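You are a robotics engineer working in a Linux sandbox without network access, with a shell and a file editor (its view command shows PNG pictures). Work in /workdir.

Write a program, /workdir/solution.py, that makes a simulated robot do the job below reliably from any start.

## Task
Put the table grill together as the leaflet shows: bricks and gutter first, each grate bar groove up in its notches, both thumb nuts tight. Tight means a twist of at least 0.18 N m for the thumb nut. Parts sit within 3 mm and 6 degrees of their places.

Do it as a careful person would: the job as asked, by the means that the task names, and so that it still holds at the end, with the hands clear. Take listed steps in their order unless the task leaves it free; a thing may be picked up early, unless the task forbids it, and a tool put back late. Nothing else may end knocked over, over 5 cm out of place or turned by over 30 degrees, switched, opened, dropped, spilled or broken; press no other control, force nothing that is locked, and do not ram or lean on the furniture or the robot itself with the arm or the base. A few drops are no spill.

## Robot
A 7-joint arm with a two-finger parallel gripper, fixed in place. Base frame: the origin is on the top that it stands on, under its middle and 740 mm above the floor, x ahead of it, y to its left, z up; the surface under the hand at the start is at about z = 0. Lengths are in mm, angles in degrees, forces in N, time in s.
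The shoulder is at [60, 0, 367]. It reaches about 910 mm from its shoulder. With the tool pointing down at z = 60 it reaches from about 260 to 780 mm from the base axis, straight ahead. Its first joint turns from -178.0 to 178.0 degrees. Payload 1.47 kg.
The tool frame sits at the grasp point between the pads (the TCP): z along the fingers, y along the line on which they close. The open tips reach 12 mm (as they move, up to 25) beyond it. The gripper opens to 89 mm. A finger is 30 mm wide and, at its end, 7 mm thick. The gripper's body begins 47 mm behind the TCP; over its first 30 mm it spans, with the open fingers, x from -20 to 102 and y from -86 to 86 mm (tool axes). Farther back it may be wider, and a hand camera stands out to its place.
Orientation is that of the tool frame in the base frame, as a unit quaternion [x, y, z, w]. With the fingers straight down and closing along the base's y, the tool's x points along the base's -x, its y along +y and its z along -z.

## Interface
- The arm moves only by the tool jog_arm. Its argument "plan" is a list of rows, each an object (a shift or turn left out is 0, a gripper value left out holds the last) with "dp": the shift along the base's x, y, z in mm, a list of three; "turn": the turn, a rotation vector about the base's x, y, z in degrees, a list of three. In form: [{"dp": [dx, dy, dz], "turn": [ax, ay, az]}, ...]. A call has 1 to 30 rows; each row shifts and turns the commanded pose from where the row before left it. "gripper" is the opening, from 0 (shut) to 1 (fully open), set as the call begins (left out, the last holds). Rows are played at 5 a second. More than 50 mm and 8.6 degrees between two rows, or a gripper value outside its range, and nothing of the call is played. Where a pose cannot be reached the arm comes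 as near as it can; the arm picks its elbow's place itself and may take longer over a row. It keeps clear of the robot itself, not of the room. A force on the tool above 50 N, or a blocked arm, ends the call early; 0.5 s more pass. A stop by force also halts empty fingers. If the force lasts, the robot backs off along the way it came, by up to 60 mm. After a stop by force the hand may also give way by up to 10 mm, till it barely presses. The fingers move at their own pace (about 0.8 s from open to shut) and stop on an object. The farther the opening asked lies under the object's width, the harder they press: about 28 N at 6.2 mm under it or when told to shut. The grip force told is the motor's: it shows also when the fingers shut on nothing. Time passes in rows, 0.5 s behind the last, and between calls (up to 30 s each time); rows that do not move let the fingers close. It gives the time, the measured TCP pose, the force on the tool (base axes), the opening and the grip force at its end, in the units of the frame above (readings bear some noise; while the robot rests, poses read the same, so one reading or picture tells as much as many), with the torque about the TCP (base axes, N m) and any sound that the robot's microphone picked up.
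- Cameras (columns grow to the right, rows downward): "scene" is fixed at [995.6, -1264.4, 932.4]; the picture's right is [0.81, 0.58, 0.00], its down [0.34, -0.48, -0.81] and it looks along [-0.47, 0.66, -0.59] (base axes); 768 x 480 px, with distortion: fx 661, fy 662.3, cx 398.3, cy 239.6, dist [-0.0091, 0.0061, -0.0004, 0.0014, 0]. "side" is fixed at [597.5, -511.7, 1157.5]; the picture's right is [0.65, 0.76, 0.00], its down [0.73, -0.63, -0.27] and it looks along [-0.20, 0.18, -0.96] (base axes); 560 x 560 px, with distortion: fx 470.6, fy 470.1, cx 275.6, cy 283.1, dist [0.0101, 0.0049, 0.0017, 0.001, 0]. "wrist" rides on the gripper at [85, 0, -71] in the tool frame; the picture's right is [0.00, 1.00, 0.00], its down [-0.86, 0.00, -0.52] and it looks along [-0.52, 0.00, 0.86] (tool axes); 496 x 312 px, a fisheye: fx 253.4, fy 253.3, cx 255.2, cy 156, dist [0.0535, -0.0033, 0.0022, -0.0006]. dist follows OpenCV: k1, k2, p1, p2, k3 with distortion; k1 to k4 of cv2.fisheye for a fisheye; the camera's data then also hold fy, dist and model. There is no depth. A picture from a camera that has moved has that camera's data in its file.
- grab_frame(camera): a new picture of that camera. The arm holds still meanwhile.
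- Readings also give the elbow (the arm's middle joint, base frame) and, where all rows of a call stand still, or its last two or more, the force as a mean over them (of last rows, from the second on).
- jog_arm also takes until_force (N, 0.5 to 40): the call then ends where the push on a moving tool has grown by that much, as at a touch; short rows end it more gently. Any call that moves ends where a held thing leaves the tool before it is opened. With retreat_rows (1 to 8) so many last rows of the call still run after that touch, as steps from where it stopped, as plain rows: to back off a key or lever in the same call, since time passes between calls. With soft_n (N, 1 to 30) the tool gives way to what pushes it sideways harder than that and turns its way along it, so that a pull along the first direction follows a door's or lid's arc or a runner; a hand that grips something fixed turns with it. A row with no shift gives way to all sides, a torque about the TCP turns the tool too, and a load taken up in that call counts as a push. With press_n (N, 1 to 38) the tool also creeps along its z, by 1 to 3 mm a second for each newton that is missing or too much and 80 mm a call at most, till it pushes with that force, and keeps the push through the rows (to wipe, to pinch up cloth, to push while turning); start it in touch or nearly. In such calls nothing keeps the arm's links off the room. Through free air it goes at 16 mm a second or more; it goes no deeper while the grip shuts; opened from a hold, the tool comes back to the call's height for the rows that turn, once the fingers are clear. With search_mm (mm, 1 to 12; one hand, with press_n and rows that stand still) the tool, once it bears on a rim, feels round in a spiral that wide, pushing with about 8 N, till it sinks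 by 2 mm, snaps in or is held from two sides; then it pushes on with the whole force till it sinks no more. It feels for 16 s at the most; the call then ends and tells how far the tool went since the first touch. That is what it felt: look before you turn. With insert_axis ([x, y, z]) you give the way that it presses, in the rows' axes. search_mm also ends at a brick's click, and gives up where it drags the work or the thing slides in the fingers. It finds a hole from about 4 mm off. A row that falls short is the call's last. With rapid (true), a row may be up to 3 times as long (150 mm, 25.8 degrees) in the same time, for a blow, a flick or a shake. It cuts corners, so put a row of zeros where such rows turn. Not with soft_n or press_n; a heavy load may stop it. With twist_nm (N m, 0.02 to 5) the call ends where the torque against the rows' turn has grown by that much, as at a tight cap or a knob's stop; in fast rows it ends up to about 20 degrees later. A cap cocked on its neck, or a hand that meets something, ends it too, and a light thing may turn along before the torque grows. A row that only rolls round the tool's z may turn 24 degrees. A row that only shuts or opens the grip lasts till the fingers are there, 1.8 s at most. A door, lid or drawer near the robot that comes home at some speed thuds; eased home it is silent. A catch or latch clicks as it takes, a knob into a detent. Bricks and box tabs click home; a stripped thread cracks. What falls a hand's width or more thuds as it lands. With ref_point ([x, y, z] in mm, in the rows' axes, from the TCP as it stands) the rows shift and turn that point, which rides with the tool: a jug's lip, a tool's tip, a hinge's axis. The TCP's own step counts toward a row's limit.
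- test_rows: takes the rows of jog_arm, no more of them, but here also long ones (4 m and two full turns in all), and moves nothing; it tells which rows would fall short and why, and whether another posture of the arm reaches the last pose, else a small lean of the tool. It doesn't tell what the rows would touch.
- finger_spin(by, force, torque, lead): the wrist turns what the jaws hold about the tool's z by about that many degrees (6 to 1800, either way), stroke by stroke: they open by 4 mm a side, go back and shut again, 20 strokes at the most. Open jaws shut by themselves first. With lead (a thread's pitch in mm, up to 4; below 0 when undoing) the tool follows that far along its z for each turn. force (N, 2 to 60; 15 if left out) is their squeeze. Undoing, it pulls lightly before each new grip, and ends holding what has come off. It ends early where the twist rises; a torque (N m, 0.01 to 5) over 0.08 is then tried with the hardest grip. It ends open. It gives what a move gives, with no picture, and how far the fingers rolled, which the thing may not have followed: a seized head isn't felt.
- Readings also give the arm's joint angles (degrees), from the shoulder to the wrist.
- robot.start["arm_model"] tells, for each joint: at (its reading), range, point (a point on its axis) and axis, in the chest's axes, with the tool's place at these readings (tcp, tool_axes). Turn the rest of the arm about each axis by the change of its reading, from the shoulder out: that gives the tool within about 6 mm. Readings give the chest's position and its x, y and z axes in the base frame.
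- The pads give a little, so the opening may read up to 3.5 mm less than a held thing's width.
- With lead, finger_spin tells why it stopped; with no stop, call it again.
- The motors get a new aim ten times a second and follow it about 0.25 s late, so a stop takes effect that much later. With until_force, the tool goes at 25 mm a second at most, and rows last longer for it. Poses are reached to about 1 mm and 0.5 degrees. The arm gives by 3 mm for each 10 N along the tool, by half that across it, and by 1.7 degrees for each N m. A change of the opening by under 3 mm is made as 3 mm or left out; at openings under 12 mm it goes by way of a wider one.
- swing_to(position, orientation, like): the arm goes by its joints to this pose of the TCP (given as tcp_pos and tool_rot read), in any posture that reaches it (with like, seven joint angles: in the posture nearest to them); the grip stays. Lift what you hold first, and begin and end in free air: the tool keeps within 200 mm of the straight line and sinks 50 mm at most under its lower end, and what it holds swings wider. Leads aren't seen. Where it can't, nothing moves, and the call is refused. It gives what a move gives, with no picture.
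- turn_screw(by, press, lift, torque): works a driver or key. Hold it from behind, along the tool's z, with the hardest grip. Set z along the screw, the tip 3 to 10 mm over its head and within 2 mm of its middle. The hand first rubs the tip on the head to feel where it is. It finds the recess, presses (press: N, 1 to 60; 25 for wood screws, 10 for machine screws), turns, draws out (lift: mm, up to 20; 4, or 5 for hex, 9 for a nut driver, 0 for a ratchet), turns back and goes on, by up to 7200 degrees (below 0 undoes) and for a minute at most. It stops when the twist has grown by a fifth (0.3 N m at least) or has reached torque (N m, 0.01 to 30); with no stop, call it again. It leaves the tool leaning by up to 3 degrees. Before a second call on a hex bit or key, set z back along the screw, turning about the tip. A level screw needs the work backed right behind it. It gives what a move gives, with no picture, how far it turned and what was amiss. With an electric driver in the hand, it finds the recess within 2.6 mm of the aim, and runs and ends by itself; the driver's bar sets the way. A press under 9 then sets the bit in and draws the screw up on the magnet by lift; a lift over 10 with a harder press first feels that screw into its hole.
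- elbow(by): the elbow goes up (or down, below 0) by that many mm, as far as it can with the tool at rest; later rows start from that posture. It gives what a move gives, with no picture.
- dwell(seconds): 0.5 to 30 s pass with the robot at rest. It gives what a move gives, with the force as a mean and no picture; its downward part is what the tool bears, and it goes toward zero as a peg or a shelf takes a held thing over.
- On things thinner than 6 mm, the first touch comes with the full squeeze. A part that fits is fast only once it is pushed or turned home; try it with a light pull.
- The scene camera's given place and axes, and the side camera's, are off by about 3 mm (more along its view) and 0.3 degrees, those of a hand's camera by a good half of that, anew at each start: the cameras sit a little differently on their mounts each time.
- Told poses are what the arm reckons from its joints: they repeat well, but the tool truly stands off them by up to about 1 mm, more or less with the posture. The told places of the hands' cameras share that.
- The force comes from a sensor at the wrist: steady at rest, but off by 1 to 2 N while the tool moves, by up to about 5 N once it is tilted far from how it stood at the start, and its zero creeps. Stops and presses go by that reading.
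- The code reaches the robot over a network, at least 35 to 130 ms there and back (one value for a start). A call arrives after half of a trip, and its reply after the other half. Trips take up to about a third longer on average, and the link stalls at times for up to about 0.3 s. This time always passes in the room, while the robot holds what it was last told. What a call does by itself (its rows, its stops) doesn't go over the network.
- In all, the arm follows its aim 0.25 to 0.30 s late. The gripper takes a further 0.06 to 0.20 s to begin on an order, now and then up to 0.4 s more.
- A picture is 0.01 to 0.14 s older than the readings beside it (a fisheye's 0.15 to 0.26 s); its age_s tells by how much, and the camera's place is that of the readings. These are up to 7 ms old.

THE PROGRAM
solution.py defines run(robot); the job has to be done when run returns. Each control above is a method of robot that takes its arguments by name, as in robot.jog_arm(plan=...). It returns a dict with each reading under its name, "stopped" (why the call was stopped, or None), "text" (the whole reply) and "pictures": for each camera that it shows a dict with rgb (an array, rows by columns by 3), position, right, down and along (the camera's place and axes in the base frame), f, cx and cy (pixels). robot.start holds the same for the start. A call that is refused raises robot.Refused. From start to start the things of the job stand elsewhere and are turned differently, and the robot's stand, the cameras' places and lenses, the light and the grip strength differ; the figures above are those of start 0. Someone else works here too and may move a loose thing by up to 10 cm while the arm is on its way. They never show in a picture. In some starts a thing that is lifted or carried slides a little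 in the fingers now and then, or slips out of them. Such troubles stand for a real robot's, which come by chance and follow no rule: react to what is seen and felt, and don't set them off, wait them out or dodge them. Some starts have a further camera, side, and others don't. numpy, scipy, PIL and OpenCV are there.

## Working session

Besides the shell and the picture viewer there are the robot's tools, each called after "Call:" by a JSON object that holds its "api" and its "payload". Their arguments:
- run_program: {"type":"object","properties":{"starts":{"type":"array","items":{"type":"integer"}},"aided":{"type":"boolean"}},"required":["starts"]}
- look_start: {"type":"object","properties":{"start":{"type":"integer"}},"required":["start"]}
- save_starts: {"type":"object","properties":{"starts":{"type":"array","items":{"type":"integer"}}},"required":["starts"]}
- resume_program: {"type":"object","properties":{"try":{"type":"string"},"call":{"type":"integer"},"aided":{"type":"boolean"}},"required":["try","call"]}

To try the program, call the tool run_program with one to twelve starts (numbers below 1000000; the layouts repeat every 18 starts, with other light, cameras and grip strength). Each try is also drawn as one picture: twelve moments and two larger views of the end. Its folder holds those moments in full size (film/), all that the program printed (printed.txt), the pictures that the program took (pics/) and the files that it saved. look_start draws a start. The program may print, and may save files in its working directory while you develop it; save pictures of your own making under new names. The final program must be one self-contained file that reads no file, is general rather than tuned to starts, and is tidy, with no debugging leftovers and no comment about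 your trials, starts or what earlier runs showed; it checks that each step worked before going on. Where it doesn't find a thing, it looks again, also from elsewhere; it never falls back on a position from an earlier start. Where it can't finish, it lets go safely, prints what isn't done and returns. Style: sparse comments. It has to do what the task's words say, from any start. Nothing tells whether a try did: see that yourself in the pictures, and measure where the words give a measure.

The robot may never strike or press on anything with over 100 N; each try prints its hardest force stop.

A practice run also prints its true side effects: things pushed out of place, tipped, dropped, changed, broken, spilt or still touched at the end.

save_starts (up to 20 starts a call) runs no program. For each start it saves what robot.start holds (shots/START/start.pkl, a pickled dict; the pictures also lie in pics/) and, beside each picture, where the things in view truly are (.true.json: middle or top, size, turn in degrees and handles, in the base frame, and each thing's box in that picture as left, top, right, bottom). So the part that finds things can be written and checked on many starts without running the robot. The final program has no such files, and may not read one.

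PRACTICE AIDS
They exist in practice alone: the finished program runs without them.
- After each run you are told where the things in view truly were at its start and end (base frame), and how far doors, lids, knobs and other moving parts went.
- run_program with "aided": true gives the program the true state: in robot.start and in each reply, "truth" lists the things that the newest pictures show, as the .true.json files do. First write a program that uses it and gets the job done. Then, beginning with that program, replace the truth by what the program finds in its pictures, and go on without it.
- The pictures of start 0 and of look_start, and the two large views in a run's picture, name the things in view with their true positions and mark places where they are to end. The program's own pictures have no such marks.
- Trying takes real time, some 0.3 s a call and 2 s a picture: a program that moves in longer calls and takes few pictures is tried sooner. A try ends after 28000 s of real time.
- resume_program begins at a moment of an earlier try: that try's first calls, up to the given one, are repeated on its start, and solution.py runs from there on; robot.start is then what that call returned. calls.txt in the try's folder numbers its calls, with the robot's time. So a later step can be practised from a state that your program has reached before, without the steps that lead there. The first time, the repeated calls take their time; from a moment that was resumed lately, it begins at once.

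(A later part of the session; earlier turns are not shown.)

```bash
cd /workdir && cat src/d_wfallen.py && sed -n 1,330p src/e_job.py
```

```text
CORNERS = np.array(list(itertools.product((-1, 1), repeat=3)))
EDGES = np.array([pair for pair in itertools.combinations(range(8), 2) if pair[0] ^ pair[1] in (1, 2, 4)])


class Overview:
    """A view's features cast on a level plane, without the edges that the known things explain."""

    HEIGHT, CELLS = 40, np.array([190, 190])

    def __init__(self, view, centre, kind, things):
        self.eye, self.centre, self.half = view.camera[:3, 3], centre, kind.size / 2
        self.layers = plan_view(view, centre, self.HEIGHT, self.CELLS, kind.colour)
        self.layers[..., 2] -= cv2.GaussianBlur(self.layers[..., 2], None, self.half[1:].max() * 2 / CELL)
        known = np.zeros_like(self.layers)
        for shape, pose in things:
            if shape.edges is not None:
                points = apply(pose, shape.edges[:, :3])
                seen = view.shows(points, things)
                starts, ends = (self.cast(points + k * shape.edges[:, 3:] @ pose[:3, :3].T)[seen] for k in (-1.5, 1.5))
                for start, end in zip(starts, ends):
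                    twice = complex(np.exp(2j * np.arctan2(*(end - start)[::-1])))
                    cv2.line(known, start.round().astype(int), end.round().astype(int), (twice.real, twice.imag, 0), 3)
        self.layers -= known * np.maximum((known * self.layers).sum(2, keepdims=True), 0)

    def cast(self, points):
        rays = points - self.eye
        spots = self.eye[:2] + rays[..., :2] * (self.HEIGHT - self.eye[2]) / np.minimum(rays[..., 2:], -20)
        return ((spots - self.centre) / CELL + self.CELLS).astype(np.float32)

    def along(self, starts, ends, count):
        """The mean features along lines."""
        shares = ((np.arange(count) + 0.5) / count).astype(np.float32)
        return sum(cv2.remap(self.layers, starts + share * (ends - starts), None, cv2.INTER_LINEAR)
                   for share in shares) / count

    def support(self, poses):
        """How well the view shows the part's bounding box with its middle at each of these poses."""
        turns, middles = poses[:, :3, :3], poses[:, None, :3, 3]
        corners = self.cast(CORNERS * self.half @ turns.transpose(0, 2, 1) + middles)
        eye, faces = (self.eye - middles) @ turns, CORNERS[EDGES].sum(1) / 2
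        seen = (eye * faces > self.half).any(2)
        score = 0
        for edges, count, weight in ((faces[:, 0] == 0, 8, 0.6), (faces[:, 0] != 0, 2, 0.4)):
            starts, ends = corners[:, EDGES[edges, 0]], corners[:, EDGES[edges, 1]]
            cos, sin, _ = self.along(starts, ends, count).transpose(2, 0, 1)
            x, y = (ends - starts).transpose(2, 0, 1)
            length = np.hypot(x, y) * seen[:, edges] + 1e-3
            match = (cos * (x * x - y * y) + 2 * sin * x * y) / (x * x + y * y + 1)
            score += weight * (match * length).sum(1) / length.sum(1)
        inner = (corners + corners.reshape(-1, 2, 4, 2).mean(2).repeat(4, 1)) / 2
        return score + 0.7 * self.along(inner[:, :4], inner[:, 4:], 5)[..., 2].mean(1)


def scatter(kind, spot, count, random):
    """Random poses of the middle of a part that has fallen here."""
    half = kind.size / 2
    chance = np.array([np.exp(-size[2] / 25) for _, size in kind.lies])
    lies = np.array([lie[:3, :3].T for lie, _ in kind.lies])[random.choice(len(chance), count, p=chance / chance.sum())]
    leaning = random.random(count) < 0.6
    angles = np.c_[random.uniform(-180, 180, count), random.normal(0, 18, (count, 2)) * leaning[:, None]]
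    turns = Rotation.from_euler("ZYX", angles, degrees=True).as_matrix() @ lies
    heights = np.abs(turns[:, 2]) @ half + 100 * random.random(count) ** 2
    return rigid(np.c_[spot + random.normal(0, 55, (count, 2)), heights], turns)


def discover(views, kind, spot, things):
    """Scores and poses, in any attitude, where the views show a part that has fallen about this spot; best first."""
    def support(poses):
        scores = sum(overview.support(poses) for overview in overviews) / len(overviews)
        bottoms = poses[:, 2, 3] - np.abs(poses[:, 2, :3]) @ half
        return scores + np.minimum(bottoms + 1, 0) / 20

    def leaders(poses, scores, count):
        """The best poses that differ from one another."""
        order = np.argsort(-scores)
        axes = poses[order, :3, 0] * np.sign(poses[order, :1, 0])
        cells = np.c_[poses[order, :3, 3] / 12, axes * half[0] / 12].round()
        chosen = order[np.sort(np.unique(cells, axis=0, return_index=True)[1])[:count]]
        return poses[chosen], scores[chosen]

    overviews = [Overview(view, spot, kind, things) for view in views]
    random, half = np.random.default_rng(0), kind.size / 2
    spread = np.r_[half[0] / 8 + 2, 4, 4, np.degrees(4 / half[1:].max()), np.full(2, np.degrees(6 / half[0]))]
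    batches = (scatter(kind, spot, 20000, random) for _ in range(10))
    poses, scores = map(np.concatenate, zip(*(leaders(batch, support(batch), 100) for batch in batches)))
    for count in (1000, 500, 300, 200, 150, 100, 60, 40, 30, 20, 20, 20):
        poses, _ = leaders(poses, scores, count)
        tries = 12000 // len(poses)
        steps = random.normal(size=(len(poses), tries, 6)) * spread * np.linspace(0, 1.2, tries)[:, None]
        tried = poses[:, None] @ from_vector(steps.reshape(-1, 6)).reshape(-1, tries, 4, 4)
        scores = support(tried.reshape(-1, 4, 4)).reshape(-1, tries)
        poses, scores = tried[np.arange(len(tried)), scores.argmax(1)], scores.max(1)
    poses, scores = leaders(poses, scores, 10)
    return list(zip(scores, poses @ frame(z=-half[2])))


def contrast(views, shape, pose, edges, things):
    """How clearly the views show these edges of the shape, from 0 to 1; None if they are hidden."""
    traces = Traces.joined(view.traces(shape.showing(edges), pose, things, 1.2) for view in views)
    if traces and len(traces.points) > len(edges) / 3:
        offset, weight = traces.nearest(1.2)
        return np.mean(np.sqrt(weight) * np.exp(-offset ** 2))
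    return None


def hollowness(views, kind, pose, things):
    """Above 0 if the views show the part's top darker in its hollows than at both rims; below 0 if it is flat."""
    _, width, height = kind.size
    y, x = np.meshgrid(np.linspace(-1, 1, 21) * (width / 2 + 1), kind.hollows)
    points, dips = apply(pose, np.dstack([x, y, np.full_like(x, height)])), []
    for view in views:
        _, aside, above = apply(inv(pose), view.camera[:3, 3])
        if above > abs(aside):
            grey = view.sample(view.image, view.project(points)).sum(2)[view.shows(points[:, 10], things)] + 30
            dips.extend(np.minimum(grey[:, :6].max(1), grey[:, -6:].max(1)) / grey[:, 5:-5].min(1) - 1)
    return np.clip(10 * np.percentile(dips, 40) - 0.9, -0.5, 0.5) if dips else 0


def snap(views, kind, pose, things):
    """Fits a fallen part by its upper edges, as its sides may mirror the table. Returns the pose and its contrast."""
    middle, lever = frame(z=kind.size[2] / 2), np.maximum(kind.size[[1, 0, 0]] / 2, 15)
    edges = kind.shape.edges[(kind.shape.edges[:, :3] - middle[:3, 3])[:, 1:] @ pose[2, 1:3] > -3.5]
    pose, _ = refine(views, kind.shape.showing(edges), pose, np.r_[4, 3, 3, np.degrees(3 / lever)], things, middle)
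    depth = -apply(pose @ middle, CORNERS * kind.size / 2)[:, 2].min()
    return pose, (contrast(views, kind.shape, pose, edges, things) or 0) - max(depth - 2, 0) / 20


def settle(views, kind, guesses, things):
    """The pose of a fallen part that fits best from these guesses, rolled as its marks tell, and its contrast."""
    def merit(pose, fit):
        marks, blanks = (None if edges is None else contrast(views, kind.shape, pose, edges, things)
                         for edges in (kind.marks, kind.blanks))
        fit += 0.15 if marks is None else marks - (0.4 if blanks is None else blanks)
        return fit + (hollowness(views, kind, pose, things) if kind.hollows else 0)

    starts = (kind.rolled(guess, angle) for guess in guesses for angle in range(0, 360, 30))
    best, _ = max((snap(views, kind, start, things) for start in starts), key=lambda fit: fit[1])
    rolls = sorted((kind.rolled(best, angle) for angle in range(0, 360, 90)), key=tilt)
    fits = [snap(views, kind, pose, things) for pose in rolls[:2 if kind.reversible else 4]]
    return max(fits, key=lambda fit: merit(*fit))


CARRY_HEIGHT = 155
HEADROOM = 305  # how far to the left of the firebox the raised wrist is clear of the fireplace
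ATTEMPTS = 10
FIRST_LOOKS = ((290, -330, 0), (420, -120, 0), (250, -520, -90))
# Camera places (x and y from the firebox, yaw, pitch) and what tends to lie there.
LOOKOUTS = (
    ((260, -90, 0, 20), (BRICK, NUT)),
    ((260, 190, 0, 20), (NUT, HANDLE, BRICK)),
    ((175, 290, 0, 10), (RAIL, GUTTER, SHIELD, HANDLE)),
    ((80, 390, 90, 10), (RAIL, GUTTER, SHIELD, HANDLE)),
    ((80, -320, -90, 20), (BAR,)),
)
FURTHER_LOOKOUTS = ((260, 290, 0, 20), (130, 350, 90, 10), (150, 230, 0, 10), (170, 0, 0, 10), (260, -120, 0, 20),
                    (170, -300, -90, 20), (0, -340, -90, 20))
# Places before the firebox, in its frame, where a fallen part can be laid down.
BENCH = [frame(x, y, 0, yaw) for x in range(-155, 206, 45) for y in (-170, -205, -240) for yaw in range(0, 360, 30)]
# Where to try a part that catches: a spiral, drawn out along the fingers' pads, with small turns.
NUDGES = [frame(*0.36 * k ** 0.55 * np.array([1.3 * np.cos(2.4 * k), 0.75 * np.sin(2.4 * k)]),
                yaw=min(0.04 * k, 0.45) * np.sin(1.7 * k)) for k in range(2, 52)]
SAG = 4.5  # how far a part may slide down in the fingers
TWIST = 0.26  # N m, with a margin over the 0.18 that count as tight


class Workplace:
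    """What is known of the things on the table, and the looks that tell it."""

    def __init__(self, robot):
        self.arm = Arm(robot)
        self.correction = np.eye(4)
        self.box = None
        self.area = None
        self.parts, self.racks, self.misses = [], [], []

    def things(self, *but, box=None):
        """The known (shape, pose) on the table."""
        box = self.box if box is None else box
        parts = [(part.kind.shape, part.pose if part.seat is None else box @ part.seat)
                 for part in self.parts if part not in but]
        return [(FIREBOX, box), *parts, (ROBOT_FOOT, np.eye(4))]

    def loose(self, kind):
        return [part for part in self.parts if part.kind is kind and part.seat is None]

    def vacant(self, kind):
        return [seat for seat in kind.seats if not any(part.seat is seat for part in self.parts)]

    def missing(self, kind):
        return len(kind.seats) - sum(part.kind is kind for part in self.parts)

    def missed(self, pose):
        """How often a grasp has failed on a part in this pose."""
        return sum(norm(miss[:3, 3] - pose[:3, 3]) < 4 for miss, _ in self.misses)

    def clearance(self, shape, pose, part, limit=5):
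        """How near a shape comes to things other than the part, up to the limit."""
        near = [thing for thing in self.things(part) + self.racks if norm(thing[1][:2, 3] - pose[:2, 3]) < 350]
        return min([gap(shape, pose, *thing, limit) for thing in near], default=limit)

    def inset(self, shape, pose):
        """How far a shape lies within the area of the job's things."""
        points = apply(pose, shape.corners)[:, :2]
        return min((points - self.area[:, 0]).min(), (self.area[:, 1] - points).min())

    def overhang(self, tool, opening):
        """The cost of reaching out beyond the job's things, where furniture may stand."""
        points = apply(tool, hand(opening).skin[::8])
        return max(0, (self.area[:, 0] - points[:, :2]).max() - 50, (points[:, :2] - self.area[:, 1]).max() - 40) / 5

    def aloft(self, tool, rise=0.0):
        """The tool's pose, raised: clear of the robot's foot, and with the wrist leaning in from the table's end."""
        x, y, z = tool[:3, 3]
        _, aside, up = apply(tool, WRIST) - (x, y, z)
        allowed = np.arcsin(np.clip((self.box[1, 3] + HEADROOM - y) / np.hypot(aside, up), -0.5, 1))
        lean = frame(roll=max(0, np.degrees(np.arctan2(aside, up) - allowed)))
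        return rigid((max(x, 305) if abs(y) < 190 else x, y, z + rise), (lean @ tool)[:3, :3])

    def look(self, pose=None):
        if pose is not None:
            self.arm.swing(pose)
        self.arm.wait()
        return View(self.arm.picture(), self.arm.pose, self.arm.width, self.correction)

    def viewpoint(self, camera, target):
        """A pose of the tool that has the camera in this place and the target in the picture, if there is one."""
        for turn in sorted(range(-150, 181, 30), key=abs):
            yaw = heading(self.arm.aim) + turn
            ahead, _, up = apply(frame(yaw=-yaw), target - camera)
            pitch = 20 + np.degrees(np.arctan2(ahead, -up))
            tool = downward(*camera, yaw, pitch) @ inv(frame(*CAMERA_PLACE))
            if (-5 < pitch < 45 and np.allclose(self.aloft(tool), tool) and self.overhang(tool, 12) < 2
                    and self.arm.posture(tool) is not None):
                return tool
        return None

    def look_around(self, kind, pose):
        """Views from up to three sides of a part that may lie about here."""
        middle, views = kind.middle(pose), []
        height = max(300, apply(pose, kind.shape.corners)[:, 2].max() + 150)
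        self.arm.grip(12)
        for across in (-115, 115, 0, -190, 190, -55, 55, -250, 250):
            cameras = (apply(frame(*middle[:2], height, heading(pose)), (along, across, 0)) for along in (0, -90, 90))
            tools = (self.viewpoint(camera, middle) for camera in cameras)
            if len(views) < 3 and (tool := next((tool for tool in tools if tool is not None), None)) is not None:
                with contextlib.suppress(Barred):
                    views.append(self.look(tool))
        return views

    def find_firebox(self):
        for swing, (x, y, yaw) in itertools.product((30, 180), FIRST_LOOKS):
            view = self.look(downward(x, y, 250, yaw))
            for _, pose in search(view, FIREBOX, (100, 76, 35), dark, 0.25, frame(x, y, 0, 90), 120, swing)[:1]:
                turned = [downward(*(pose[:2, 3] + 35 * np.array(corner)), 250, yaw)
                          for corner, yaw in (((1, -1), 90), ((1, 1), -90), ((1, 0), 180))]
                views = [view] + [self.look(tool) for tool in turned]
                correction, self.box = calibrate(views, FIREBOX, pose)
                if all(refine([each], FIREBOX, self.box, (1, 1, 0, 0, 0, 0.5))[1] > 0.5 for each in views):
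                    self.correction = correction
                    return
        raise Trouble("the firebox was not found")

    def fit_firebox(self, view, guess, spread):
        return refine([view], FIREBOX_TOP, guess, (spread, spread, 0, 0, 0, spread / 2), self.things(box=guess)[1:])

    def refind_firebox(self, part):
        """Looks at the whole firebox, with the part in hand, in case that it has been moved."""
        for ahead in (0, 70, -50):
            view = self.look(downward(*self.box[:2, 3], 270, heading(self.arm.aim)) @ frame(ahead))
            part.pose = view.tool @ part.held
            guesses = [guess for reach, swing in ((20, 8), (110, 25))
                       for _, guess in search(view, FIREBOX_TOP, (100, 76), dark, 0, self.box, reach, swing)[:1]]
            pose, share = max((self.fit_firebox(view, guess, 4) for guess in (self.box, *guesses)), key=lambda fit: fit[1])
            if share > 0.5:
                self.box = pose if norm(difference(self.box, pose)) > 2 else self.box
                return
        raise Trouble("the firebox is not where it was")

    def detect(self, view, kind, guess, reach, swing, things, allowance=0.0):
        """The level poses about the guess, clear of the things, where the view shows a part of the kind; best first."""
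        swing, least = 0 if kind is NUT else swing, kind.merit - allowance
        candidates, found = [], []
        for score, pose in search(view, kind.shape, kind.levels, kind.colour, least - 1, guess, reach, swing):
            if any(gap(kind.shape, pose, *thing) < -3 for thing in things):
                continue
            pose, share = fit(view, kind, pose, things)
            if score + share > least and share > 0.5 - allowance and self.missed(pose) < 3:
                candidates.append((score + share, pose))
        for _, pose in sorted(candidates, key=lambda candidate: -candidate[0]):
            if all(gap(kind.shape, pose, *thing) > -1 for thing in things + [(kind.shape, other) for other in found]):
                found.append(pose)
        return found

    def survey(self, *kinds):
        """Looks for the missing parts of these kinds: where they tend to lie, elsewhere, then less strictly."""
        strict, lenient = ([(*lookout, allowance) for lookout in LOOKOUTS] for allowance in (0, 0.15))
        further = [(place, LEAFLET_ORDER, 0) for place in FURTHER_LOOKOUTS]
        for (x, y, yaw, pitch), likely, allowance in strict + further + lenient:
            wanted = [kind for kind in likely if kind in kinds and self.missing(kind)]
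            camera = downward(*(self.box[:2, 3] + (x, y)), 305, yaw, pitch)
            tool = camera @ inv(frame(*CAMERA_PLACE))
            if not wanted or self.arm.posture(tool) is None:
                continue
            view = self.look(tool)
            for kind in wanted:
                guess = frame(*apply(camera, (-150, 0, 250))[:2], kind.rest, 90 * (kind is BAR))
                swing = 90 if kind in (BRICK, HANDLE) or likely is LEAFLET_ORDER else 30
                found = self.detect(view, kind, guess, 230, swing, self.things(), allowance)
                self.parts += [Part(kind, pose) for pose in found[:self.missing(kind)]]

    def sight(self, part):
        """Looks for a fallen part about its pose, in any attitude. False if it isn't seen."""
        kind, things = part.kind, self.things(part)
        views = self.look_around(kind, part.pose)
        if len(views) < 2:
            return False
        found = [(score, pose) for score, pose in discover(views, kind, kind.middle(part.pose)[:2], things)
                 if all(gap(kind.shape, pose, *thing) > -5 for thing in things)]
        if not found:
            return False
        pose, clarity = settle(views, kind, [pose for _, pose in found[:2]], things)
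        if found[0][0] + clarity < 1.05:
            return False
        part.pose = pose
        return True

    def locate(self, part):
        """Finds a fallen part, searching ever farther around. False if it isn't found."""
        kind, last = part.kind, part.pose
        for step in (np.eye(4), *(shift(length, bearing) for length in (130, 260) for bearing in range(0, 360, 60))):
            part.pose = guess = step @ last
            if self.inset(NUT.shape, guess) > -40 or guess is last:
                if self.sight(part) and (norm(kind.middle(part.pose)[:2] - kind.middle(guess)[:2]) < 25
                                         and abs(part.pose[:3, 0] @ guess[:3, 0]) > 0.9 or self.sight(part)):
                    return True
        return False

    def prepare(self):
        self.find_firebox()
        self.survey(*LEAFLET_ORDER)
        self.racks = [(rack, part.pose) for kind, rack in ((RAIL, RAIL_RACK), (SHIELD, RAIL_RACK), (BAR, BAR_RACK))
                      for part in self.loose(kind)]
        points = np.vstack([apply(pose, shape.skin) for shape, pose in self.things()[:-1]])
        self.area = np.c_[points.min(0), points.max(0)][:2]


@dataclass
class Plan:
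    """How to move a part: by which grip, from which of its equal poses, and to which pose in the firebox's frame."""

    grip: Grip
    take: np.ndarray
    goal: np.ndarray


class Planner(Workplace):
    """Chooses grips and poses that keep the hand clear of things."""

    def above(self, tool, kind, pose):
        """The tool's pose for carrying a part over this pose."""
        heights = apply(pose, kind.shape.corners)[:, 2]
        return self.aloft(tool, max(CARRY_HEIGHT - heights.min(), heights.max() + 75 - tool[2, 3]))

    def vantage(self, tool, kind, pose):
        """The tool's pose, moved on until the camera stands beyond the near end of the part."""
        beyond = apply(inv(tool) @ pose, kind.shape.corners)[:, 0].max() + 5 - CAMERA_PLACE[0]
        further = tool @ frame(max(beyond, 0))
        return tool if self.arm.posture(further) is None else further

    def posture_above(self, tool, kind, pose):
        """The arm's posture above this pose of the tool; None unless both are in reach."""
        return None if self.arm.posture(tool) is None else self.arm.posture(self.above(tool, kind, pose))

    def room(self, tool, opening, part):
        """The cost of having the hand here, by how near it comes to things."""
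        if tilt(tool) < 113 or hand(opening).bottom(tool) < 0.3:
            return np.inf
        least = self.clearance(hand(opening), tool, part)
        return 5 - least + 4 * max(0, 1.5 - least) + self.overhang(tool, opening)

    def blindness(self, tool):
        """The cost of placing with the camera turned away from the firebox's middle."""
        return norm(apply(inv(self.box) @ tool, CAMERA_PLACE)[:2] * (1, 0.5)) / 100

    def takes(self, part, poses, grips):
        """The costs, grips and poses for taking the part, given the equal poses in which it lies; best first."""
        options = []
        for grip, take in itertools.product(grips, poses):
            tool = take @ grip.pose
            failures = sum(norm(difference(tool, miss)) < 10 for _, miss in self.misses if grip.lie is not None)
            options.append((grip.cost + self.room(tool, grip.opening, part) + 8 * failures, grip, take))
        return sorted(options, key=lambda option: option[0])

    def can_take(self, part, pose, grips):
        return any(cost < 14 and self.posture_above(take @ grip.pose, part.kind, take) is not None
                   for cost, grip, take in self.takes(part, part.kind.twins(pose), grips))

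    def plan(self, part, grips, poses, goals, limit=np.inf, suits=lambda pose: True):
        """The cheapest way to bring the part to one of the goals for its grip, if any is cheaper than the limit."""
        @functools.cache
        def gives(grip):
            tools = [(self.box @ goal @ inv(grip.held), goal) for goal in goals(grip)]
            options = [(self.room(tool, grip.release, part) + self.blindness(tool), tool, goal) for tool, goal in tools]
            return sorted(options, key=lambda option: option[0])

        def travel(start, end):
            way = (self.arm.forward(joints)[0] for joints in np.linspace(start, end, 7)[1:-1])
            return abs(end[6] - start[6]) / 200 + max(self.overhang(tool, 40) for tool in way) / 2

        best = None
        for cost, grip, take in self.takes(part, poses, grips):
            if cost >= limit or (start := self.posture_above(take @ grip.pose, part.kind, take)) is None:
                continue
            cost += travel(self.arm.joints, start)
            for more, tool, goal in gives(grip):
                if cost + more >= limit or (end := self.posture_above(tool, part.kind, self.box @ goal)) is None:
                    continue
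                more += travel(start, end)
                if cost + more < limit and suits(self.box @ goal):
                    limit, best = cost + more, Plan(grip, take, goal)
        return best

    def plan_seating(self, part, seat, grips, limit=np.inf):
        return self.plan(part, grips, part.kind.twins(part.pose), lambda grip: part.kind.twins(seat), limit)

    def plan_transfer(self, part, grips, stance, later):
        """A way to rest the part on the bench, with a grip's lie in this stance, so that `later` grips can take it."""
        @functools.cache
        def places(lie):
            resting = stance @ inv(np.frombuffer(lie).reshape(4, 4))
            goals = (spot @ raised(resting, -shape.bottom(resting)) for spot in BENCH)
            return [goal for goal in goals if self.inset(shape, self.box @ goal) > -10 and is_new(self.box @ goal)
                    and all(self.clearance(shape, raised(self.box @ goal, z), part, 13) > 12 for z in (0, 30, 60))]

        def is_new(pose):
            return max(distance(apply(inv(part.pose) @ pose, shape.corners), shape.bounds)) > 10

        kind, shape = part.kind, part.kind.shape
        poses = kind.twins(part.pose) if kind is NUT else [part.pose]
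        poses += [kind.rolled(pose, 180) for pose in poses if kind.reversible]
        return self.plan(part, grips, poses, lambda grip: places(grip.lie.tobytes()), 30,
                         lambda pose: self.can_take(part, pose, later))

    def is_free(self, part, pose):
        """Whether the part could be gripped and lifted straight up from this pose."""
        kind = part.kind
        return (all(self.clearance(kind.shape, raised(pose, height), part) > 4 for height in range(15, 120, 15))
                and any(self.clearance(hand(grip.opening), twin @ grip.pose, part) > 1.5
                        for grip in kind.grips for twin in kind.twins(pose)))

    def plan_tug(self, part):
        """The grip, the tool's pose and the shift by which a part can be drawn free, if there are any."""
        kind, options = part.kind, []
        for cost, grip, take in self.takes(part, kind.twins(part.pose), kind.tugs):
            before = take @ grip.pose @ frame(z=-35)
            if cost < np.inf and self.posture_above(before, kind, take) is not None:
                options.append((cost + self.room(before, grip.opening, part), grip, take @ grip.pose))
        for _, grip, tool in sorted(options, key=lambda option: option[0])[:2]:
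            for length, bearing in itertools.product(range(20, 141, 20), range(0, 360, 30)):
                way = [shift(each, bearing) for each in range(10, length + 11, 10)]
                if (self.inset(kind.shape, way[-1] @ part.pose) > -15
                        and all(self.is_free(part, step @ part.pose) for step in way[-2:])
                        and all(self.clearance(kind.shape, step @ part.pose, part) > 2
                                and self.clearance(hand(grip.opening), step @ tool, part) > 0 for step in way)):
                    return grip, tool, way[-1]
        return None


class Handler(Planner):
    """Takes parts up and puts them down."""
```

```bash
cd /workdir && sed -n 330,620p src/e_job.py; cat src/f_run.py; cat src/t_debug.py
```

```text
    """Takes parts up and puts them down."""

    def draw_out(self, part, grip, tool, change):
        """Drags a part over the table."""
        arm, before = self.arm, tool @ frame(z=-35)
        high = self.above(before, part.kind, part.pose)
        arm.grip(grip.opening)
        arm.swing(high)
        if arm.move(before, step=5, until_force=8) and arm.move(tool, step=3, until_force=5):
            arm.grip(0)
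            arm.move(change @ raised(tool, 1), step=3, until_force=8)
            part.pose = frame(*(arm.pose - tool)[:2, 3]) @ part.pose
            arm.grip(grip.opening)
        arm.move(arm.aim @ frame(z=-35))
        arm.move(high)

    def is_still_there(self, part):
        """Looks at the part from close by. After a grasp has failed here, a doubtful look is passed."""
        pose, share = refine([self.look()], part.kind.shape, part.pose, (0.3, 0.3, 0, 0, 0, 0.2), self.things(part),
                             credit=20)
        return share > 0.4 and norm(difference(part.pose, pose)) < 3 or self.missed(part.pose) > 0

    def line_up(self, part, grip):
        """Centres the fingers on a fallen part by a look from close by."""
        part.pose, _ = refine([self.look()], part.kind.shape, part.pose, (0, 2.5, 0, 0, 0, 1), self.things(part),
                              inv(grip.held))
        return self.arm.move(part.pose @ grip.pose @ frame(z=-30), step=3, until_force=5)

    def pick(self, part, grip):
        """Takes the part and lifts it to carrying height. False if the fingers didn't get it."""
        arm, tool, fallen = self.arm, part.pose @ grip.pose, grip.lie is not None
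        high = self.above(tool, part.kind, part.pose)
        taken = (arm.move(tool @ frame(z=-30) if fallen else raised(tool, 30), step=5, until_force=8)
                 and (self.line_up(part, grip) if fallen else self.is_still_there(part))
                 and (arm.move(tool := part.pose @ grip.pose, step=3, until_force=5)
                      or fallen and norm(difference(arm.pose, tool)[:3]) < 3))
        if taken:
            arm.grip(0)
            taken = abs(arm.width - grip.width) < (min(7, grip.width / 2) if fallen else 2)
        if taken:
            arm.holding = arm.width
            part.held = frame(*apply(inv(arm.pose), tool[:3, 3]) * (1, 0, 1)) @ grip.held
            taken = arm.move(raised(tool, 40), step=5, until_force=9) if fallen else arm.move(raised(tool, 24), step=8)
            if not taken:
                arm.move(tool, step=3, until_force=9)
        if not taken:
            self.misses.append((part.pose, tool))
            arm.grip(grip.opening)
            arm.move_to_height(max(arm.aim[2, 3], tool[2, 3] + 30))
        arm.move(high)
        return taken

    def touch_down(self, level):
        """Lowers the tool toward this level until it bears. Returns how far above it that is."""
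        self.arm.move_to_height(level - 2, step=0.8, until_force=1.5)
        return self.arm.pose[2, 3] - level

    def lower(self, goal, entry, slack):
        """Feels the held part down to the goal, trying around where it catches. False if it stays caught."""
        arm, level = self.arm, goal[2, 3]
        arm.move(raised(goal, entry + 20))
        arm.move(raised(goal, entry + SAG + 3), step=2.5, until_force=2)
        centre, nudges, lowest = arm.aim, iter(NUDGES), np.inf
        while (height := self.touch_down(level)) > slack:
            arm.move_to_height(level + height + 3)
            if height < lowest - 2.5:
                centre, nudges, lowest = arm.aim, iter(NUDGES), height
                continue
            nudge = next(nudges, None)
            pivot = frame(*centre[:3, 3], heading(centre))
            aside = centre if nudge is None else pivot @ nudge @ inv(pivot) @ centre
            arm.move(raised(aside, arm.aim[2, 3] - centre[2, 3]), step=1, until_force=3)
            if nudge is None:
                return self.touch_down(level) < slack + SAG
        return True

    def rise(self, part):
        """Lifts the hand straight out and up to carrying height."""
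        arm, tool = self.arm, self.arm.aim
        high = self.above(tool, part.kind, tool @ part.held)
        if high[2, 3] > tool[2, 3] + 10:
            arm.move_to_height(min(high[2, 3], tool[2, 3] + part.kind.entry + 20), step=10)
            arm.move(high)

    def let_go(self, part, opening):
        self.arm.grip(opening)
        self.rise(part)

    def put_down(self, part, grip, pose):
        """Brings the held part to this pose on the table or in its rack."""
        arm, tool = self.arm, pose @ inv(part.held)
        self.rise(part)
        arm.swing(self.above(tool, part.kind, pose))
        self.lower(tool, 15, 10)
        arm.move_to_height(tool[2, 3] - 4, step=0.8, until_force=3)
        part.pose = pose
        self.let_go(part, grip.release if grip.lie is None else grip.opening)

    def hover(self, part, plan):
        part.pose = plan.take
        self.arm.grip(plan.grip.opening)
        self.arm.swing(self.above(plan.take @ plan.grip.pose, part.kind, plan.take))

    def transfer(self, part, plan):
        """Moves a fallen part to its goal on the table. False if the fingers didn't get it."""
        self.hover(part, plan)
        taken = self.pick(part, plan.grip)
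        if taken:
            self.put_down(part, plan.grip, self.box @ plan.goal)
        return taken

    def find_in_hand(self, view, part):
        """Corrects where the part sits in the fingers, if it is of a kind that shows this."""
        part.pose = view.tool @ part.held
        if part.kind.play:
            part.pose, _ = refine([view], part.kind.shape, part.pose, part.kind.play, axes=inv(part.held))
            part.held = inv(view.tool) @ part.pose

    def insert(self, part, goal):
        """Sets the held part into its seat. False if it doesn't go in."""
        kind = part.kind
        view = self.look(self.above(self.box @ goal @ inv(part.held), kind, self.box @ goal))
        self.find_in_hand(view, part)
        box, share = self.fit_firebox(view, self.box, 0.5)
        if share < 0.55 or norm(difference(self.box, box)) > 1.5:
            self.refind_firebox(part)
            box = self.box
            self.arm.swing(self.above(box @ goal @ inv(part.held), kind, box @ goal))
        return self.lower(box @ goal @ inv(part.held), kind.entry, kind.slack)

    def tighten(self):
        """Spins the held nut down its thread until the twist tells that it is tight."""
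        arm, lowest, turned = self.arm, self.arm.pose[2, 3] - 6, 0
        arm.holding = None
        while turned < 4000:
            reply = arm.robot.finger_spin(by=900, torque=TWIST, lead=1)
            arm.read(reply)
            arm.aim, turned = arm.pose, turned + max(reply["fingers rolled"], 300)
            if "rose to the torque" in arm.stopped and turned > 1400:
                return
            arm.move_to_height(max(arm.pose[2, 3], lowest))
        raise Trouble("a thumb nut did not get tight")

    def withdraw(self):
        """Sets down whatever is still held and raises the hand clear."""
        arm = self.arm
        with contextlib.suppress(Trouble, arm.robot.Refused):
            if arm.holding:
                arm.move_to_height(0, step=3, until_force=3)
                arm.grip(arm.width + 10)
        with contextlib.suppress(arm.robot.Refused):
            arm.move_to_height(max(arm.aim[2, 3], 250), step=15)

    def is_seated(self, part, goal):
        """Looks from where the hand has risen to, and if need be from nearer the firebox's middle."""
        kind, target = part.kind, self.box @ goal
        tool = self.vantage(self.arm.aim, kind, target)
        for share_of_way in (0, 0.3):
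            view = self.look(frame(*share_of_way * (self.box[:2, 3] - apply(tool, CAMERA_PLACE)[:2])) @ tool)
            part.pose, share = refine([view], kind.shape, target, (1, 2, 0.5, 0.2, 0.2, 1), self.things(part),
                                      credit=20)
            if share > 0.4 and norm(difference(target, part.pose)[:3]) < 4:
                return True
        return False


class Job(Handler):
    """The leaflet's steps, and what to do when a part has fallen."""

    def carry(self, part, plan):
        """Takes the part to its seat and lets go of it there. False if it stays where it was."""
        home = part.pose
        try:
            if not self.pick(part, plan.grip) or not self.insert(part, plan.goal):
                return False
            if part.kind is NUT:
                self.tighten()
            self.let_go(part, plan.grip.release)
            return True
        finally:
            if self.arm.holding:
                self.put_down(part, plan.grip, home)

    def fill(self, seat, part, plan):
        """Takes the part to the seat and checks it there. False if it has to be looked for."""
        if not self.carry(part, plan):
            return self.missed(part.pose) < 2
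        part.insertions += 1
        if part.kind is NUT or self.is_seated(part, plan.goal):
            part.seat = seat
        return part.seat is seat

    def is_settled(self, part):
        """Whether a fallen part stands upright where it can be taken the usual way, or has kept to its seat."""
        kind, middle = part.kind, part.kind.middle(part.pose)
        if abs(part.pose[2, 0]) > 0.06 or tilt(part.pose) > (22 if kind is BAR else 9):
            return False
        level = frame(*middle[:2], -kind.shape.bottom(np.eye(4)), heading(part.pose))
        seat = min(self.vacant(kind), key=lambda each: norm(kind.middle(self.box @ each) - middle))
        if norm(kind.middle(self.box @ seat) - middle) < 8:
            level[2, 3] = seat[2, 3]
            if part.insertions > 1:
                part.seat = seat
                return True
        elif kind.rescues or any(gap(kind.shape, level, *rack) < -1 for rack in self.racks):
            level[2, 3] = kind.rest
        if (abs(kind.middle(level)[2] - middle[2]) > (7 if kind is BAR else 4) or self.missed(level) > 1
                or not self.can_take(part, level, kind.grips)):
            return False
        part.pose = level
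        return True

    def set_right(self, part, seat):
        """Moves a fallen part one step nearer to standing upright in a free place."""
        kind, flat, on_end = part.kind, np.eye(4), frame(pitch=90)
        upright, rolled = ([grip for grip in kind.fetching_grips if (tilt(grip.lie) < 1) == wanted] for wanted in (1, 0))
        laying, tipping = ([grip for grip in kind.tipping_grips if (tilt(grip.lie) < 1) == wanted] for wanted in (1, 0))
        if kind.rescues:
            if plan := self.plan_seating(part, seat, kind.rescues, 25):
                self.hover(part, plan)
                return self.fill(seat, part, plan)
            plan = self.plan_transfer(part, rolled, flat, kind.rescues)
        elif not (plan := self.plan_transfer(part, upright + laying, flat, kind.grips)):
            if plan := self.plan_transfer(part, tipping, on_end, laying):
                if not self.transfer(part, plan):
                    return False
                plan = self.plan_transfer(part, laying, flat, kind.grips)
            else:
                plan = self.plan_transfer(part, rolled, flat, tipping + laying)
        if plan is None:
            raise Trouble(f"a {kind.name} has fallen where it cannot be taken up")
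        return self.transfer(part, plan)

    def retrieve(self, part, seat):
        """Finds a part that has fallen, and sees to it until it is seated or can be taken the usual way."""
        for _ in range(ATTEMPTS):
            if not self.locate(part):
                return self.parts.remove(part)
            if self.is_settled(part):
                return
            try:
                self.set_right(part, seat)
            except Lost:
                part.pose = self.arm.pose @ part.held
            if part.seat is not None:
                return
        raise Trouble(f"a fallen {part.kind.name} could not be set right")

    def attempt(self, part, seat):
        """Goes for a loose part. False if it doesn't lie as it should."""
        kind = part.kind
        if kind.tugs and not self.is_free(part, part.pose) and (tug := self.plan_tug(part)):
            self.draw_out(part, *tug)
            return True
        plan = self.plan_seating(part, seat, kind.grips)
        if plan is None:
            return False
        self.arm.grip(plan.grip.opening)
        view = self.look(self.vantage(self.above(plan.take @ plan.grip.pose, kind, plan.take), kind, plan.take))
        found = (self.detect(view, kind, plan.take, 20, 8, self.things(part), 0.3)
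                 or self.detect(view, kind, plan.take, 120, 90, self.things(part)))
        if not found:
            return False
        part.pose = found[0]
        return norm(difference(plan.take, part.pose)) > 8 or self.fill(seat, part, plan)

    def install(self, kind):
        """Puts one more part of the kind in its place."""
        seat = self.vacant(kind)[0]
        for _ in range(ATTEMPTS):
            if not self.loose(kind):
                self.survey(kind)
            if not self.loose(kind):
                raise Trouble(f"no {kind.name} was found")
            part = max(self.loose(kind), key=lambda each: norm(each.pose[:2, 3]))
            try:
                in_order = self.attempt(part, seat)
            except Lost:
                part.pose, in_order = self.arm.pose @ part.held, False
            if not in_order:
                self.retrieve(part, seat)
            if part.seat is not None:
                return
        raise Trouble(f"a {kind.name} could not be put in place")


def run(robot):
    job = Job(robot)
    try:
        job.prepare()
        for kind in LEAFLET_ORDER:
            while job.vacant(kind):
                job.install(kind)
    except (Trouble, robot.Refused) as trouble:
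        print(f"Stopped: {trouble}.")
    job.withdraw()
    undone = [f"{len(job.vacant(kind))} x {kind.name}" for kind in LEAFLET_ORDER if job.vacant(kind)]
    print("Not in place: " + ", ".join(undone) if undone else "The grill is put together.")


import pickle, time, os, traceback
np.set_printoptions(precision=2, suppress=True, linewidth=200)
LOG = open('log.txt', 'w'); VIEWS = []; NCALL = [0]; T0 = time.time()
def log(*a): print(*a, file=LOG, flush=True)
def v6(p): return to_vector(p)
KNOWN = ("joints allow a turn about the tool's z of", 'stopped', 'text', 't', 'tcp_pos', 'tool_rot', 'ft_force', 'mean force', 'wrist_torque', 'gripper_width', 'gripper_force', 'joint angles', 'elbow', 'chest position', 'chest axes', 'pictures', 'truth')
class Proxy:
    def __init__(s, r): s.r = r; s.start = r.start; s.Refused = r.Refused; s._g = 0
    def __getattr__(s, n):
        def call(**k):
            NCALL[0] += 1
            try: r = getattr(s.r, n)(**k)
            except s.Refused as e: log('REFUSED', NCALL[0], n, np.round(k.get('position', 0)), np.round(k.get('like', 0)), e); raise
            if n != 'grab_frame':
                if n == 'finger_spin': log('    TEXT', r['stopped'])
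                o = {a: b for a, b in k.items() if a not in ('plan', 'like', 'orientation', 'position')}
                log(f"    #{NCALL[0]} t={r.get('t')} {n} {len(k.get('plan', ()))} {o} p={r['tcp_pos']} w={r['gripper_width']}/{r['gripper_force']} F={r['ft_force']} M={r['wrist_torque']}" + (f" J={np.round(r['joint angles']).astype(int)}" if n == 'swing_to' else ''), (r['stopped'] or '')[:70],
                    *[f'{a}={b}' for a, b in r.items() if a not in KNOWN and 'stopped' not in a])
            s.last = r; s.grip = r.get('gripper_force', getattr(s, '_g', 0)); s._g = s.grip
            return r
        return call
def spy(owner, name, fmt):
    f = owner[name] if isinstance(owner, dict) else getattr(owner, name)
    def g(*a, **k):
        r = f(*a, **k)
        try: fmt(r, *a, **k)
        except Exception: log(traceback.format_exc())
        return r
    if isinstance(owner, dict): owner[name] = g
    else: setattr(owner, name, g)
def state(job):
    return dict(correction=job.correction, box=job.box, area=job.area, racks=[(s is BAR_RACK, p) for s, p in job.racks], model=job.arm.model, chest=job.arm.chest, aim=job.arm.aim,
                parts=[(LEAFLET_ORDER.index(p.kind), p.pose, p.seat) for p in job.parts])
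def on_look(view, job, *a):
    view.n = NCALL[0]
    pickle.dump(dict(pic=job.arm.robot.last['pictures']['wrist'], pose=job.arm.pose, w=job.arm.width, state=state(job), truth=job.arm.robot.last.get('truth')), open(f'view{NCALL[0]:04d}.pkl', 'wb'))
    log(f'  LOOK {NCALL[0]}', 'aim error', difference(job.arm.aim, job.arm.pose))
    for t in job.arm.robot.last.get('truth') or ():
        c = apply(inv(job.arm.pose), t['centre'])
        if norm(c) < 85 and job.arm.robot.grip > 5: log('  TRUE in hand', t['name'], c, 'yaw %.0f' % ((t['yaw'] - heading(job.arm.pose) + 45) % 90 - 45), 'tilt', t['tilt'])
spy(Job, 'look', on_look)
def shape_name(s): return next((k.name for k in LEAFLET_ORDER if k.shape is s), 'box')
def on_refine(r, views, shape, pose, spread, things=(), axes=np.eye(4), credit=0):
    if len(views) > 1: return
    log(f'  refine {shape_name(shape)} share {r[1]:.2f} change', v6(inv(pose @ axes) @ r[0] @ axes), 'at', r[0][:3, 3], '%.2f' % heading(r[0]))
    pickle.dump((views[0].n, shape_name(shape), pose, r[0]), open('fits.pkl', 'ab'))
spy(globals(), 'refine', on_refine)
spy(globals(), 'slide', lambda r, view, shape, pose, *a: log('  slide %.2f' % (inv(pose) @ r)[0, 3]))
spy(globals(), 'search', lambda r, view, shape, *a: log('  search', shape_name(shape), np.array([x[0] for x in r])))
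spy(Job, 'plan', lambda r, job, part, grips, *a, **k: log(f'  plan {part.kind.name}', r and f'grip {grips.index(r.grip)} take psi %.0f give psi %.0f' % (heading(r.take @ r.grip.pose), heading(job.box @ r.goal @ r.grip.pose))))
spy(Job, 'refind_firebox', lambda r, job, part: log('  REFIND'))
_lower = Job.lower
def lower(job, goal, entry, slack):
    arm = job.arm; mv = arm.move; tries = []
    def move(pose, step=30.0, **o):
        r = mv(pose, step, **o)
        if o.get('until_force') == 1.5:
            d = difference(goal, arm.pose); R = job.box[:3, :3].T
            tries.append(1); log('  TRY uvz', R @ d[:3], 'rot', R @ d[3:], 'F', R @ arm.force, 'M', R @ arm.torque)
        return r
    arm.move = move
    try: r = _lower(job, goal, entry, slack)
    finally: del arm.move
    log('  LOWER', r, len(tries))
    if r and FEEL and entry in (12, 22, 35) and arm.holding:
        home = arm.aim; arm.move(raised(home, 4)); mid = arm.aim; out = []
        for axis in (0, 1):
            e = job.box[:3, axis]; ends = []
            for sign in (1, -1):
                arm.move(frame(*e * 3.5 * sign) @ mid, step=0.5, until_force=1.5)
                ends.append(difference(goal, arm.pose)[:3] @ e); arm.move(mid)
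            out += ['uv'[axis], np.array(ends), 'mid %.2f' % np.mean(ends)]
        log('  WINDOW', entry, *out); arm.move(home, step=1)
    return r
Job.lower = lower
spy(Job, 'pick', lambda r, job, part, grip: log('  HELD', r))
spy(Job, 'find_in_hand', lambda r, job, view, part: log('  INHAND', part.kind.name, '0 lifted'))
spy(Job, 'is_still_there', lambda r, job, part: log('  THERE', part.kind.name, r))
spy(Job, 'draw_out', lambda r, job, part, *a: log('DRAWN', part.kind.name))
spy(Job, 'put_down', lambda r, *a: log('PUT BACK'))
spy(Job, 'is_seated', lambda r, *a: log('  SEATED', r))
_prepare = Job.prepare
def prepare(job):
    _prepare(job)
Job.prepare = prepare
FEEL = False; EXTRA = []
def on_install(r, job, kind):
    log(f'DONE {kind.name} call {NCALL[0]} real {time.time() - T0:.0f}')
    pickle.dump(state(job), open(f'state{NCALL[0]:04d}.pkl', 'wb'))
spy(Job, 'install', on_install)
spy(Job, 'prepare', lambda r, job: (log('PREPARED call', NCALL[0], v6(job.correction), [job.missing(k) for k in LEAFLET_ORDER]), pickle.dump(state(job), open(f'state{NCALL[0]:04d}.pkl', 'wb'))))
def restore(robot, path):
    s = pickle.load(open(path, 'rb')); robot.start = dict(robot.start, arm_model=s['model']); robot.start['chest position'] = s['chest']
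    NCALL[0] = int(path[-8:-4]); job = Job(robot); job.arm.aim = s['aim']
    job.correction, job.box, job.area, job.racks = s['correction'], s['box'], s['area'], [(BAR_RACK if k else RAIL_RACK, p) for k, p in s['racks']]
    job.parts = [Part(LEAFLET_ORDER[k], p, None if q is None else min(LEAFLET_ORDER[k].seats, key=lambda x: norm(x - q))) for k, p, q in s['parts']]
    return job
def desc(kind, p): return f'{kind.middle(p).round(1)} h {heading(p):.0f} tilt {tilt(p):.0f} y_z {p[2, 1]:.2f}'
def true_near(job, kind, p):
    T = [t for t in job.arm.robot.last.get('truth') or () if kind.name.split()[-1] in t['name']]
    t = min(T, key=lambda t: norm(np.array(t['centre']) - kind.middle(p)), default=None)
    return t and (t['centre'], t['yaw'], t['tilt'])
_around = Job.look_around
def around(job, kind, pose):
    views = _around(job, kind, pose); job.seen = [v.n for v in views]; return views
Job.look_around = around
_sight = Job.sight
def sight(job, part):
    guess = part.pose; r = _sight(job, part)
    log('SIGHT', part.kind.name, r, job.seen, desc(part.kind, part.pose), 'true', true_near(job, part.kind, part.pose))
    pickle.dump(dict(kind=LEAFLET_ORDER.index(part.kind), fell=guess, found=r and part.pose, views=job.seen, truth=job.arm.robot.last.get('truth'), part=job.parts.index(part), label=LABEL[0]), open(f'drop{NCALL[0]:04d}.pkl', 'wb'))
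    return r
Job.sight = sight; LABEL = [None]
spy(globals(), 'discover', lambda r, *a: log('  discover', np.array([x[0] for x in r])))
spy(globals(), 'settle', lambda r, *a: log('  settle %.2f' % r[1]))
spy(Job, 'is_settled', lambda r, job, part: log('SETTLED', r, part.seat is not None))
spy(Job, 'transfer', lambda r, job, part, plan: log('TRANSFER', r, desc(part.kind, job.box @ plan.goal)))
_retrieve = Job.retrieve
CURRENT = [None]
def retrieve(job, part, seat):
    CURRENT[0] = part
    log('FELL', NCALL[0], part.kind.name, 'from', part.pose[:3, 3].round()); pickle.dump(dict(state(job), fallen=job.parts.index(part)), open(f'state{NCALL[0]:04d}.pkl', 'wb'))
    _retrieve(job, part, seat)
Job.retrieve = retrieve
_insert = Job.insert
def insert(job, part, goal):
    """Lets the held part fall somewhere on its way, if the test asks for it."""
    key = (part.kind.name, len(job.vacant(part.kind)))
    if not DROPS or key in DROPPED or RNG[0].random() > DROPS.get(part.kind, 0):
        DROPPED.add(key); return _insert(job, part, goal)
    DROPPED.add(key); arm, rng = job.arm, RNG[0]
    end = job.above(job.box @ goal @ inv(part.held), part.kind, job.box @ goal)
    j0, j1, f = arm.posture(arm.aim), arm.posture(end), np.clip(rng.uniform(-0.3, 1.1), 0, 1)
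    arm.swing(arm.forward(j0 + f * (j1 - j0))[0]); arm.holding = None
    arm.wait(5, gripper=min(1, (arm.width + 30) / 88)); log('FORCED', part.kind.name, 'f %.2f' % f)
    raise Lost('forced')
Job.insert = insert; DROPS = None; DROPPED = set(); RNG = [None]
def rolltest(job, kind):
    """Lays a part on the bench in each roll, and looks at it."""
    part = max(job.loose(kind), key=lambda each: norm(each.pose[:2, 3]))
    LABEL[0] = part.pose; ok = job.sight(part); LABEL[0] = None
    part.pose = frame(*kind.middle(part.pose)[:2], kind.rest, heading(part.pose))
    plan = job.plan_transfer(part, [g for g in kind.fetching_grips if tilt(g.lie) < 1], np.eye(4), kind.tipping_grips)
    if not plan or not job.transfer(part, plan): log('ROLLTEST no fetch'); return
    for angle in (90, 180, -90, 0):
        now = [g for g in kind.tipping_grips if tilt(part.pose @ g.lie) < 25]
        then = [g for g in kind.tipping_grips if tilt(frame(roll=angle) @ g.lie) < 1]
        plan = job.plan_transfer(part, now, frame(pitch=90), then)
        if not plan or not job.transfer(part, plan): log('ROLLTEST failed'); return
        plan = job.plan_transfer(part, then, np.eye(4), kind.tipping_grips)
        if not plan or not job.transfer(part, plan): log('ROLLTEST failed'); return
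        LABEL[0] = want = part.pose; job.sight(part); LABEL[0] = None
        log('ROLL', kind.name, angle, 'error', difference(want @ frame(z=kind.size[2] / 2), part.pose @ frame(z=kind.size[2] / 2)))
        part.pose = min((kind.rolled(part.pose @ frame(yaw=y), a) for a in (0, 90, 180, 270) for y in (0, 180)), key=lambda p: norm(difference(want, p)[3:]))
    job.is_settled(part)
ROLLS = ()
def run(robot):
    robot = Proxy(robot); RNG[0] = np.random.default_rng(int(robot.start['pictures']['wrist']['rgb'].sum()) if 'wrist' in robot.start['pictures'] else 0)
    try:
        if RESUME:
            job = restore(robot, RESUME); fallen = pickle.load(open(RESUME, 'rb')).get('fallen')
            if fallen is not None:
                part = job.parts[fallen]; DROPPED.add((part.kind.name, len(job.vacant(part.kind)))); job.retrieve(part, job.vacant(part.kind)[0])
        else: job = Job(robot); job.prepare()
        for kind in LEAFLET_ORDER[:UPTO]:
            if kind in ROLLS: rolltest(job, kind)
            while job.vacant(kind):
                try: job.install(kind)
                except Trouble as e:
                    if not DROPS or kind is RAIL or job.arm.holding or 'stopped' in str(e): raise
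                    log(f'DONE {kind.name} GAVEUP {NCALL[0]} Trouble: {e}'); job.look(); robot.grab_frame(camera='scene')
                    if CURRENT[0] in job.parts: job.parts.remove(CURRENT[0]); job.racks.append((kind.shape, CURRENT[0].pose))
                    job.parts.append(Part(kind, np.eye(4), job.vacant(kind)[0]))
        for kind in LEAFLET_ORDER[UPTO:]:
            if kind in ROLLS: rolltest(job, kind)
    except Exception:
        log(traceback.format_exc()); print(traceback.format_exc()[-100:]); robot.grab_frame(camera='scene')
    job.withdraw(); print([len(job.vacant(k)) for k in LEAFLET_ORDER])
```

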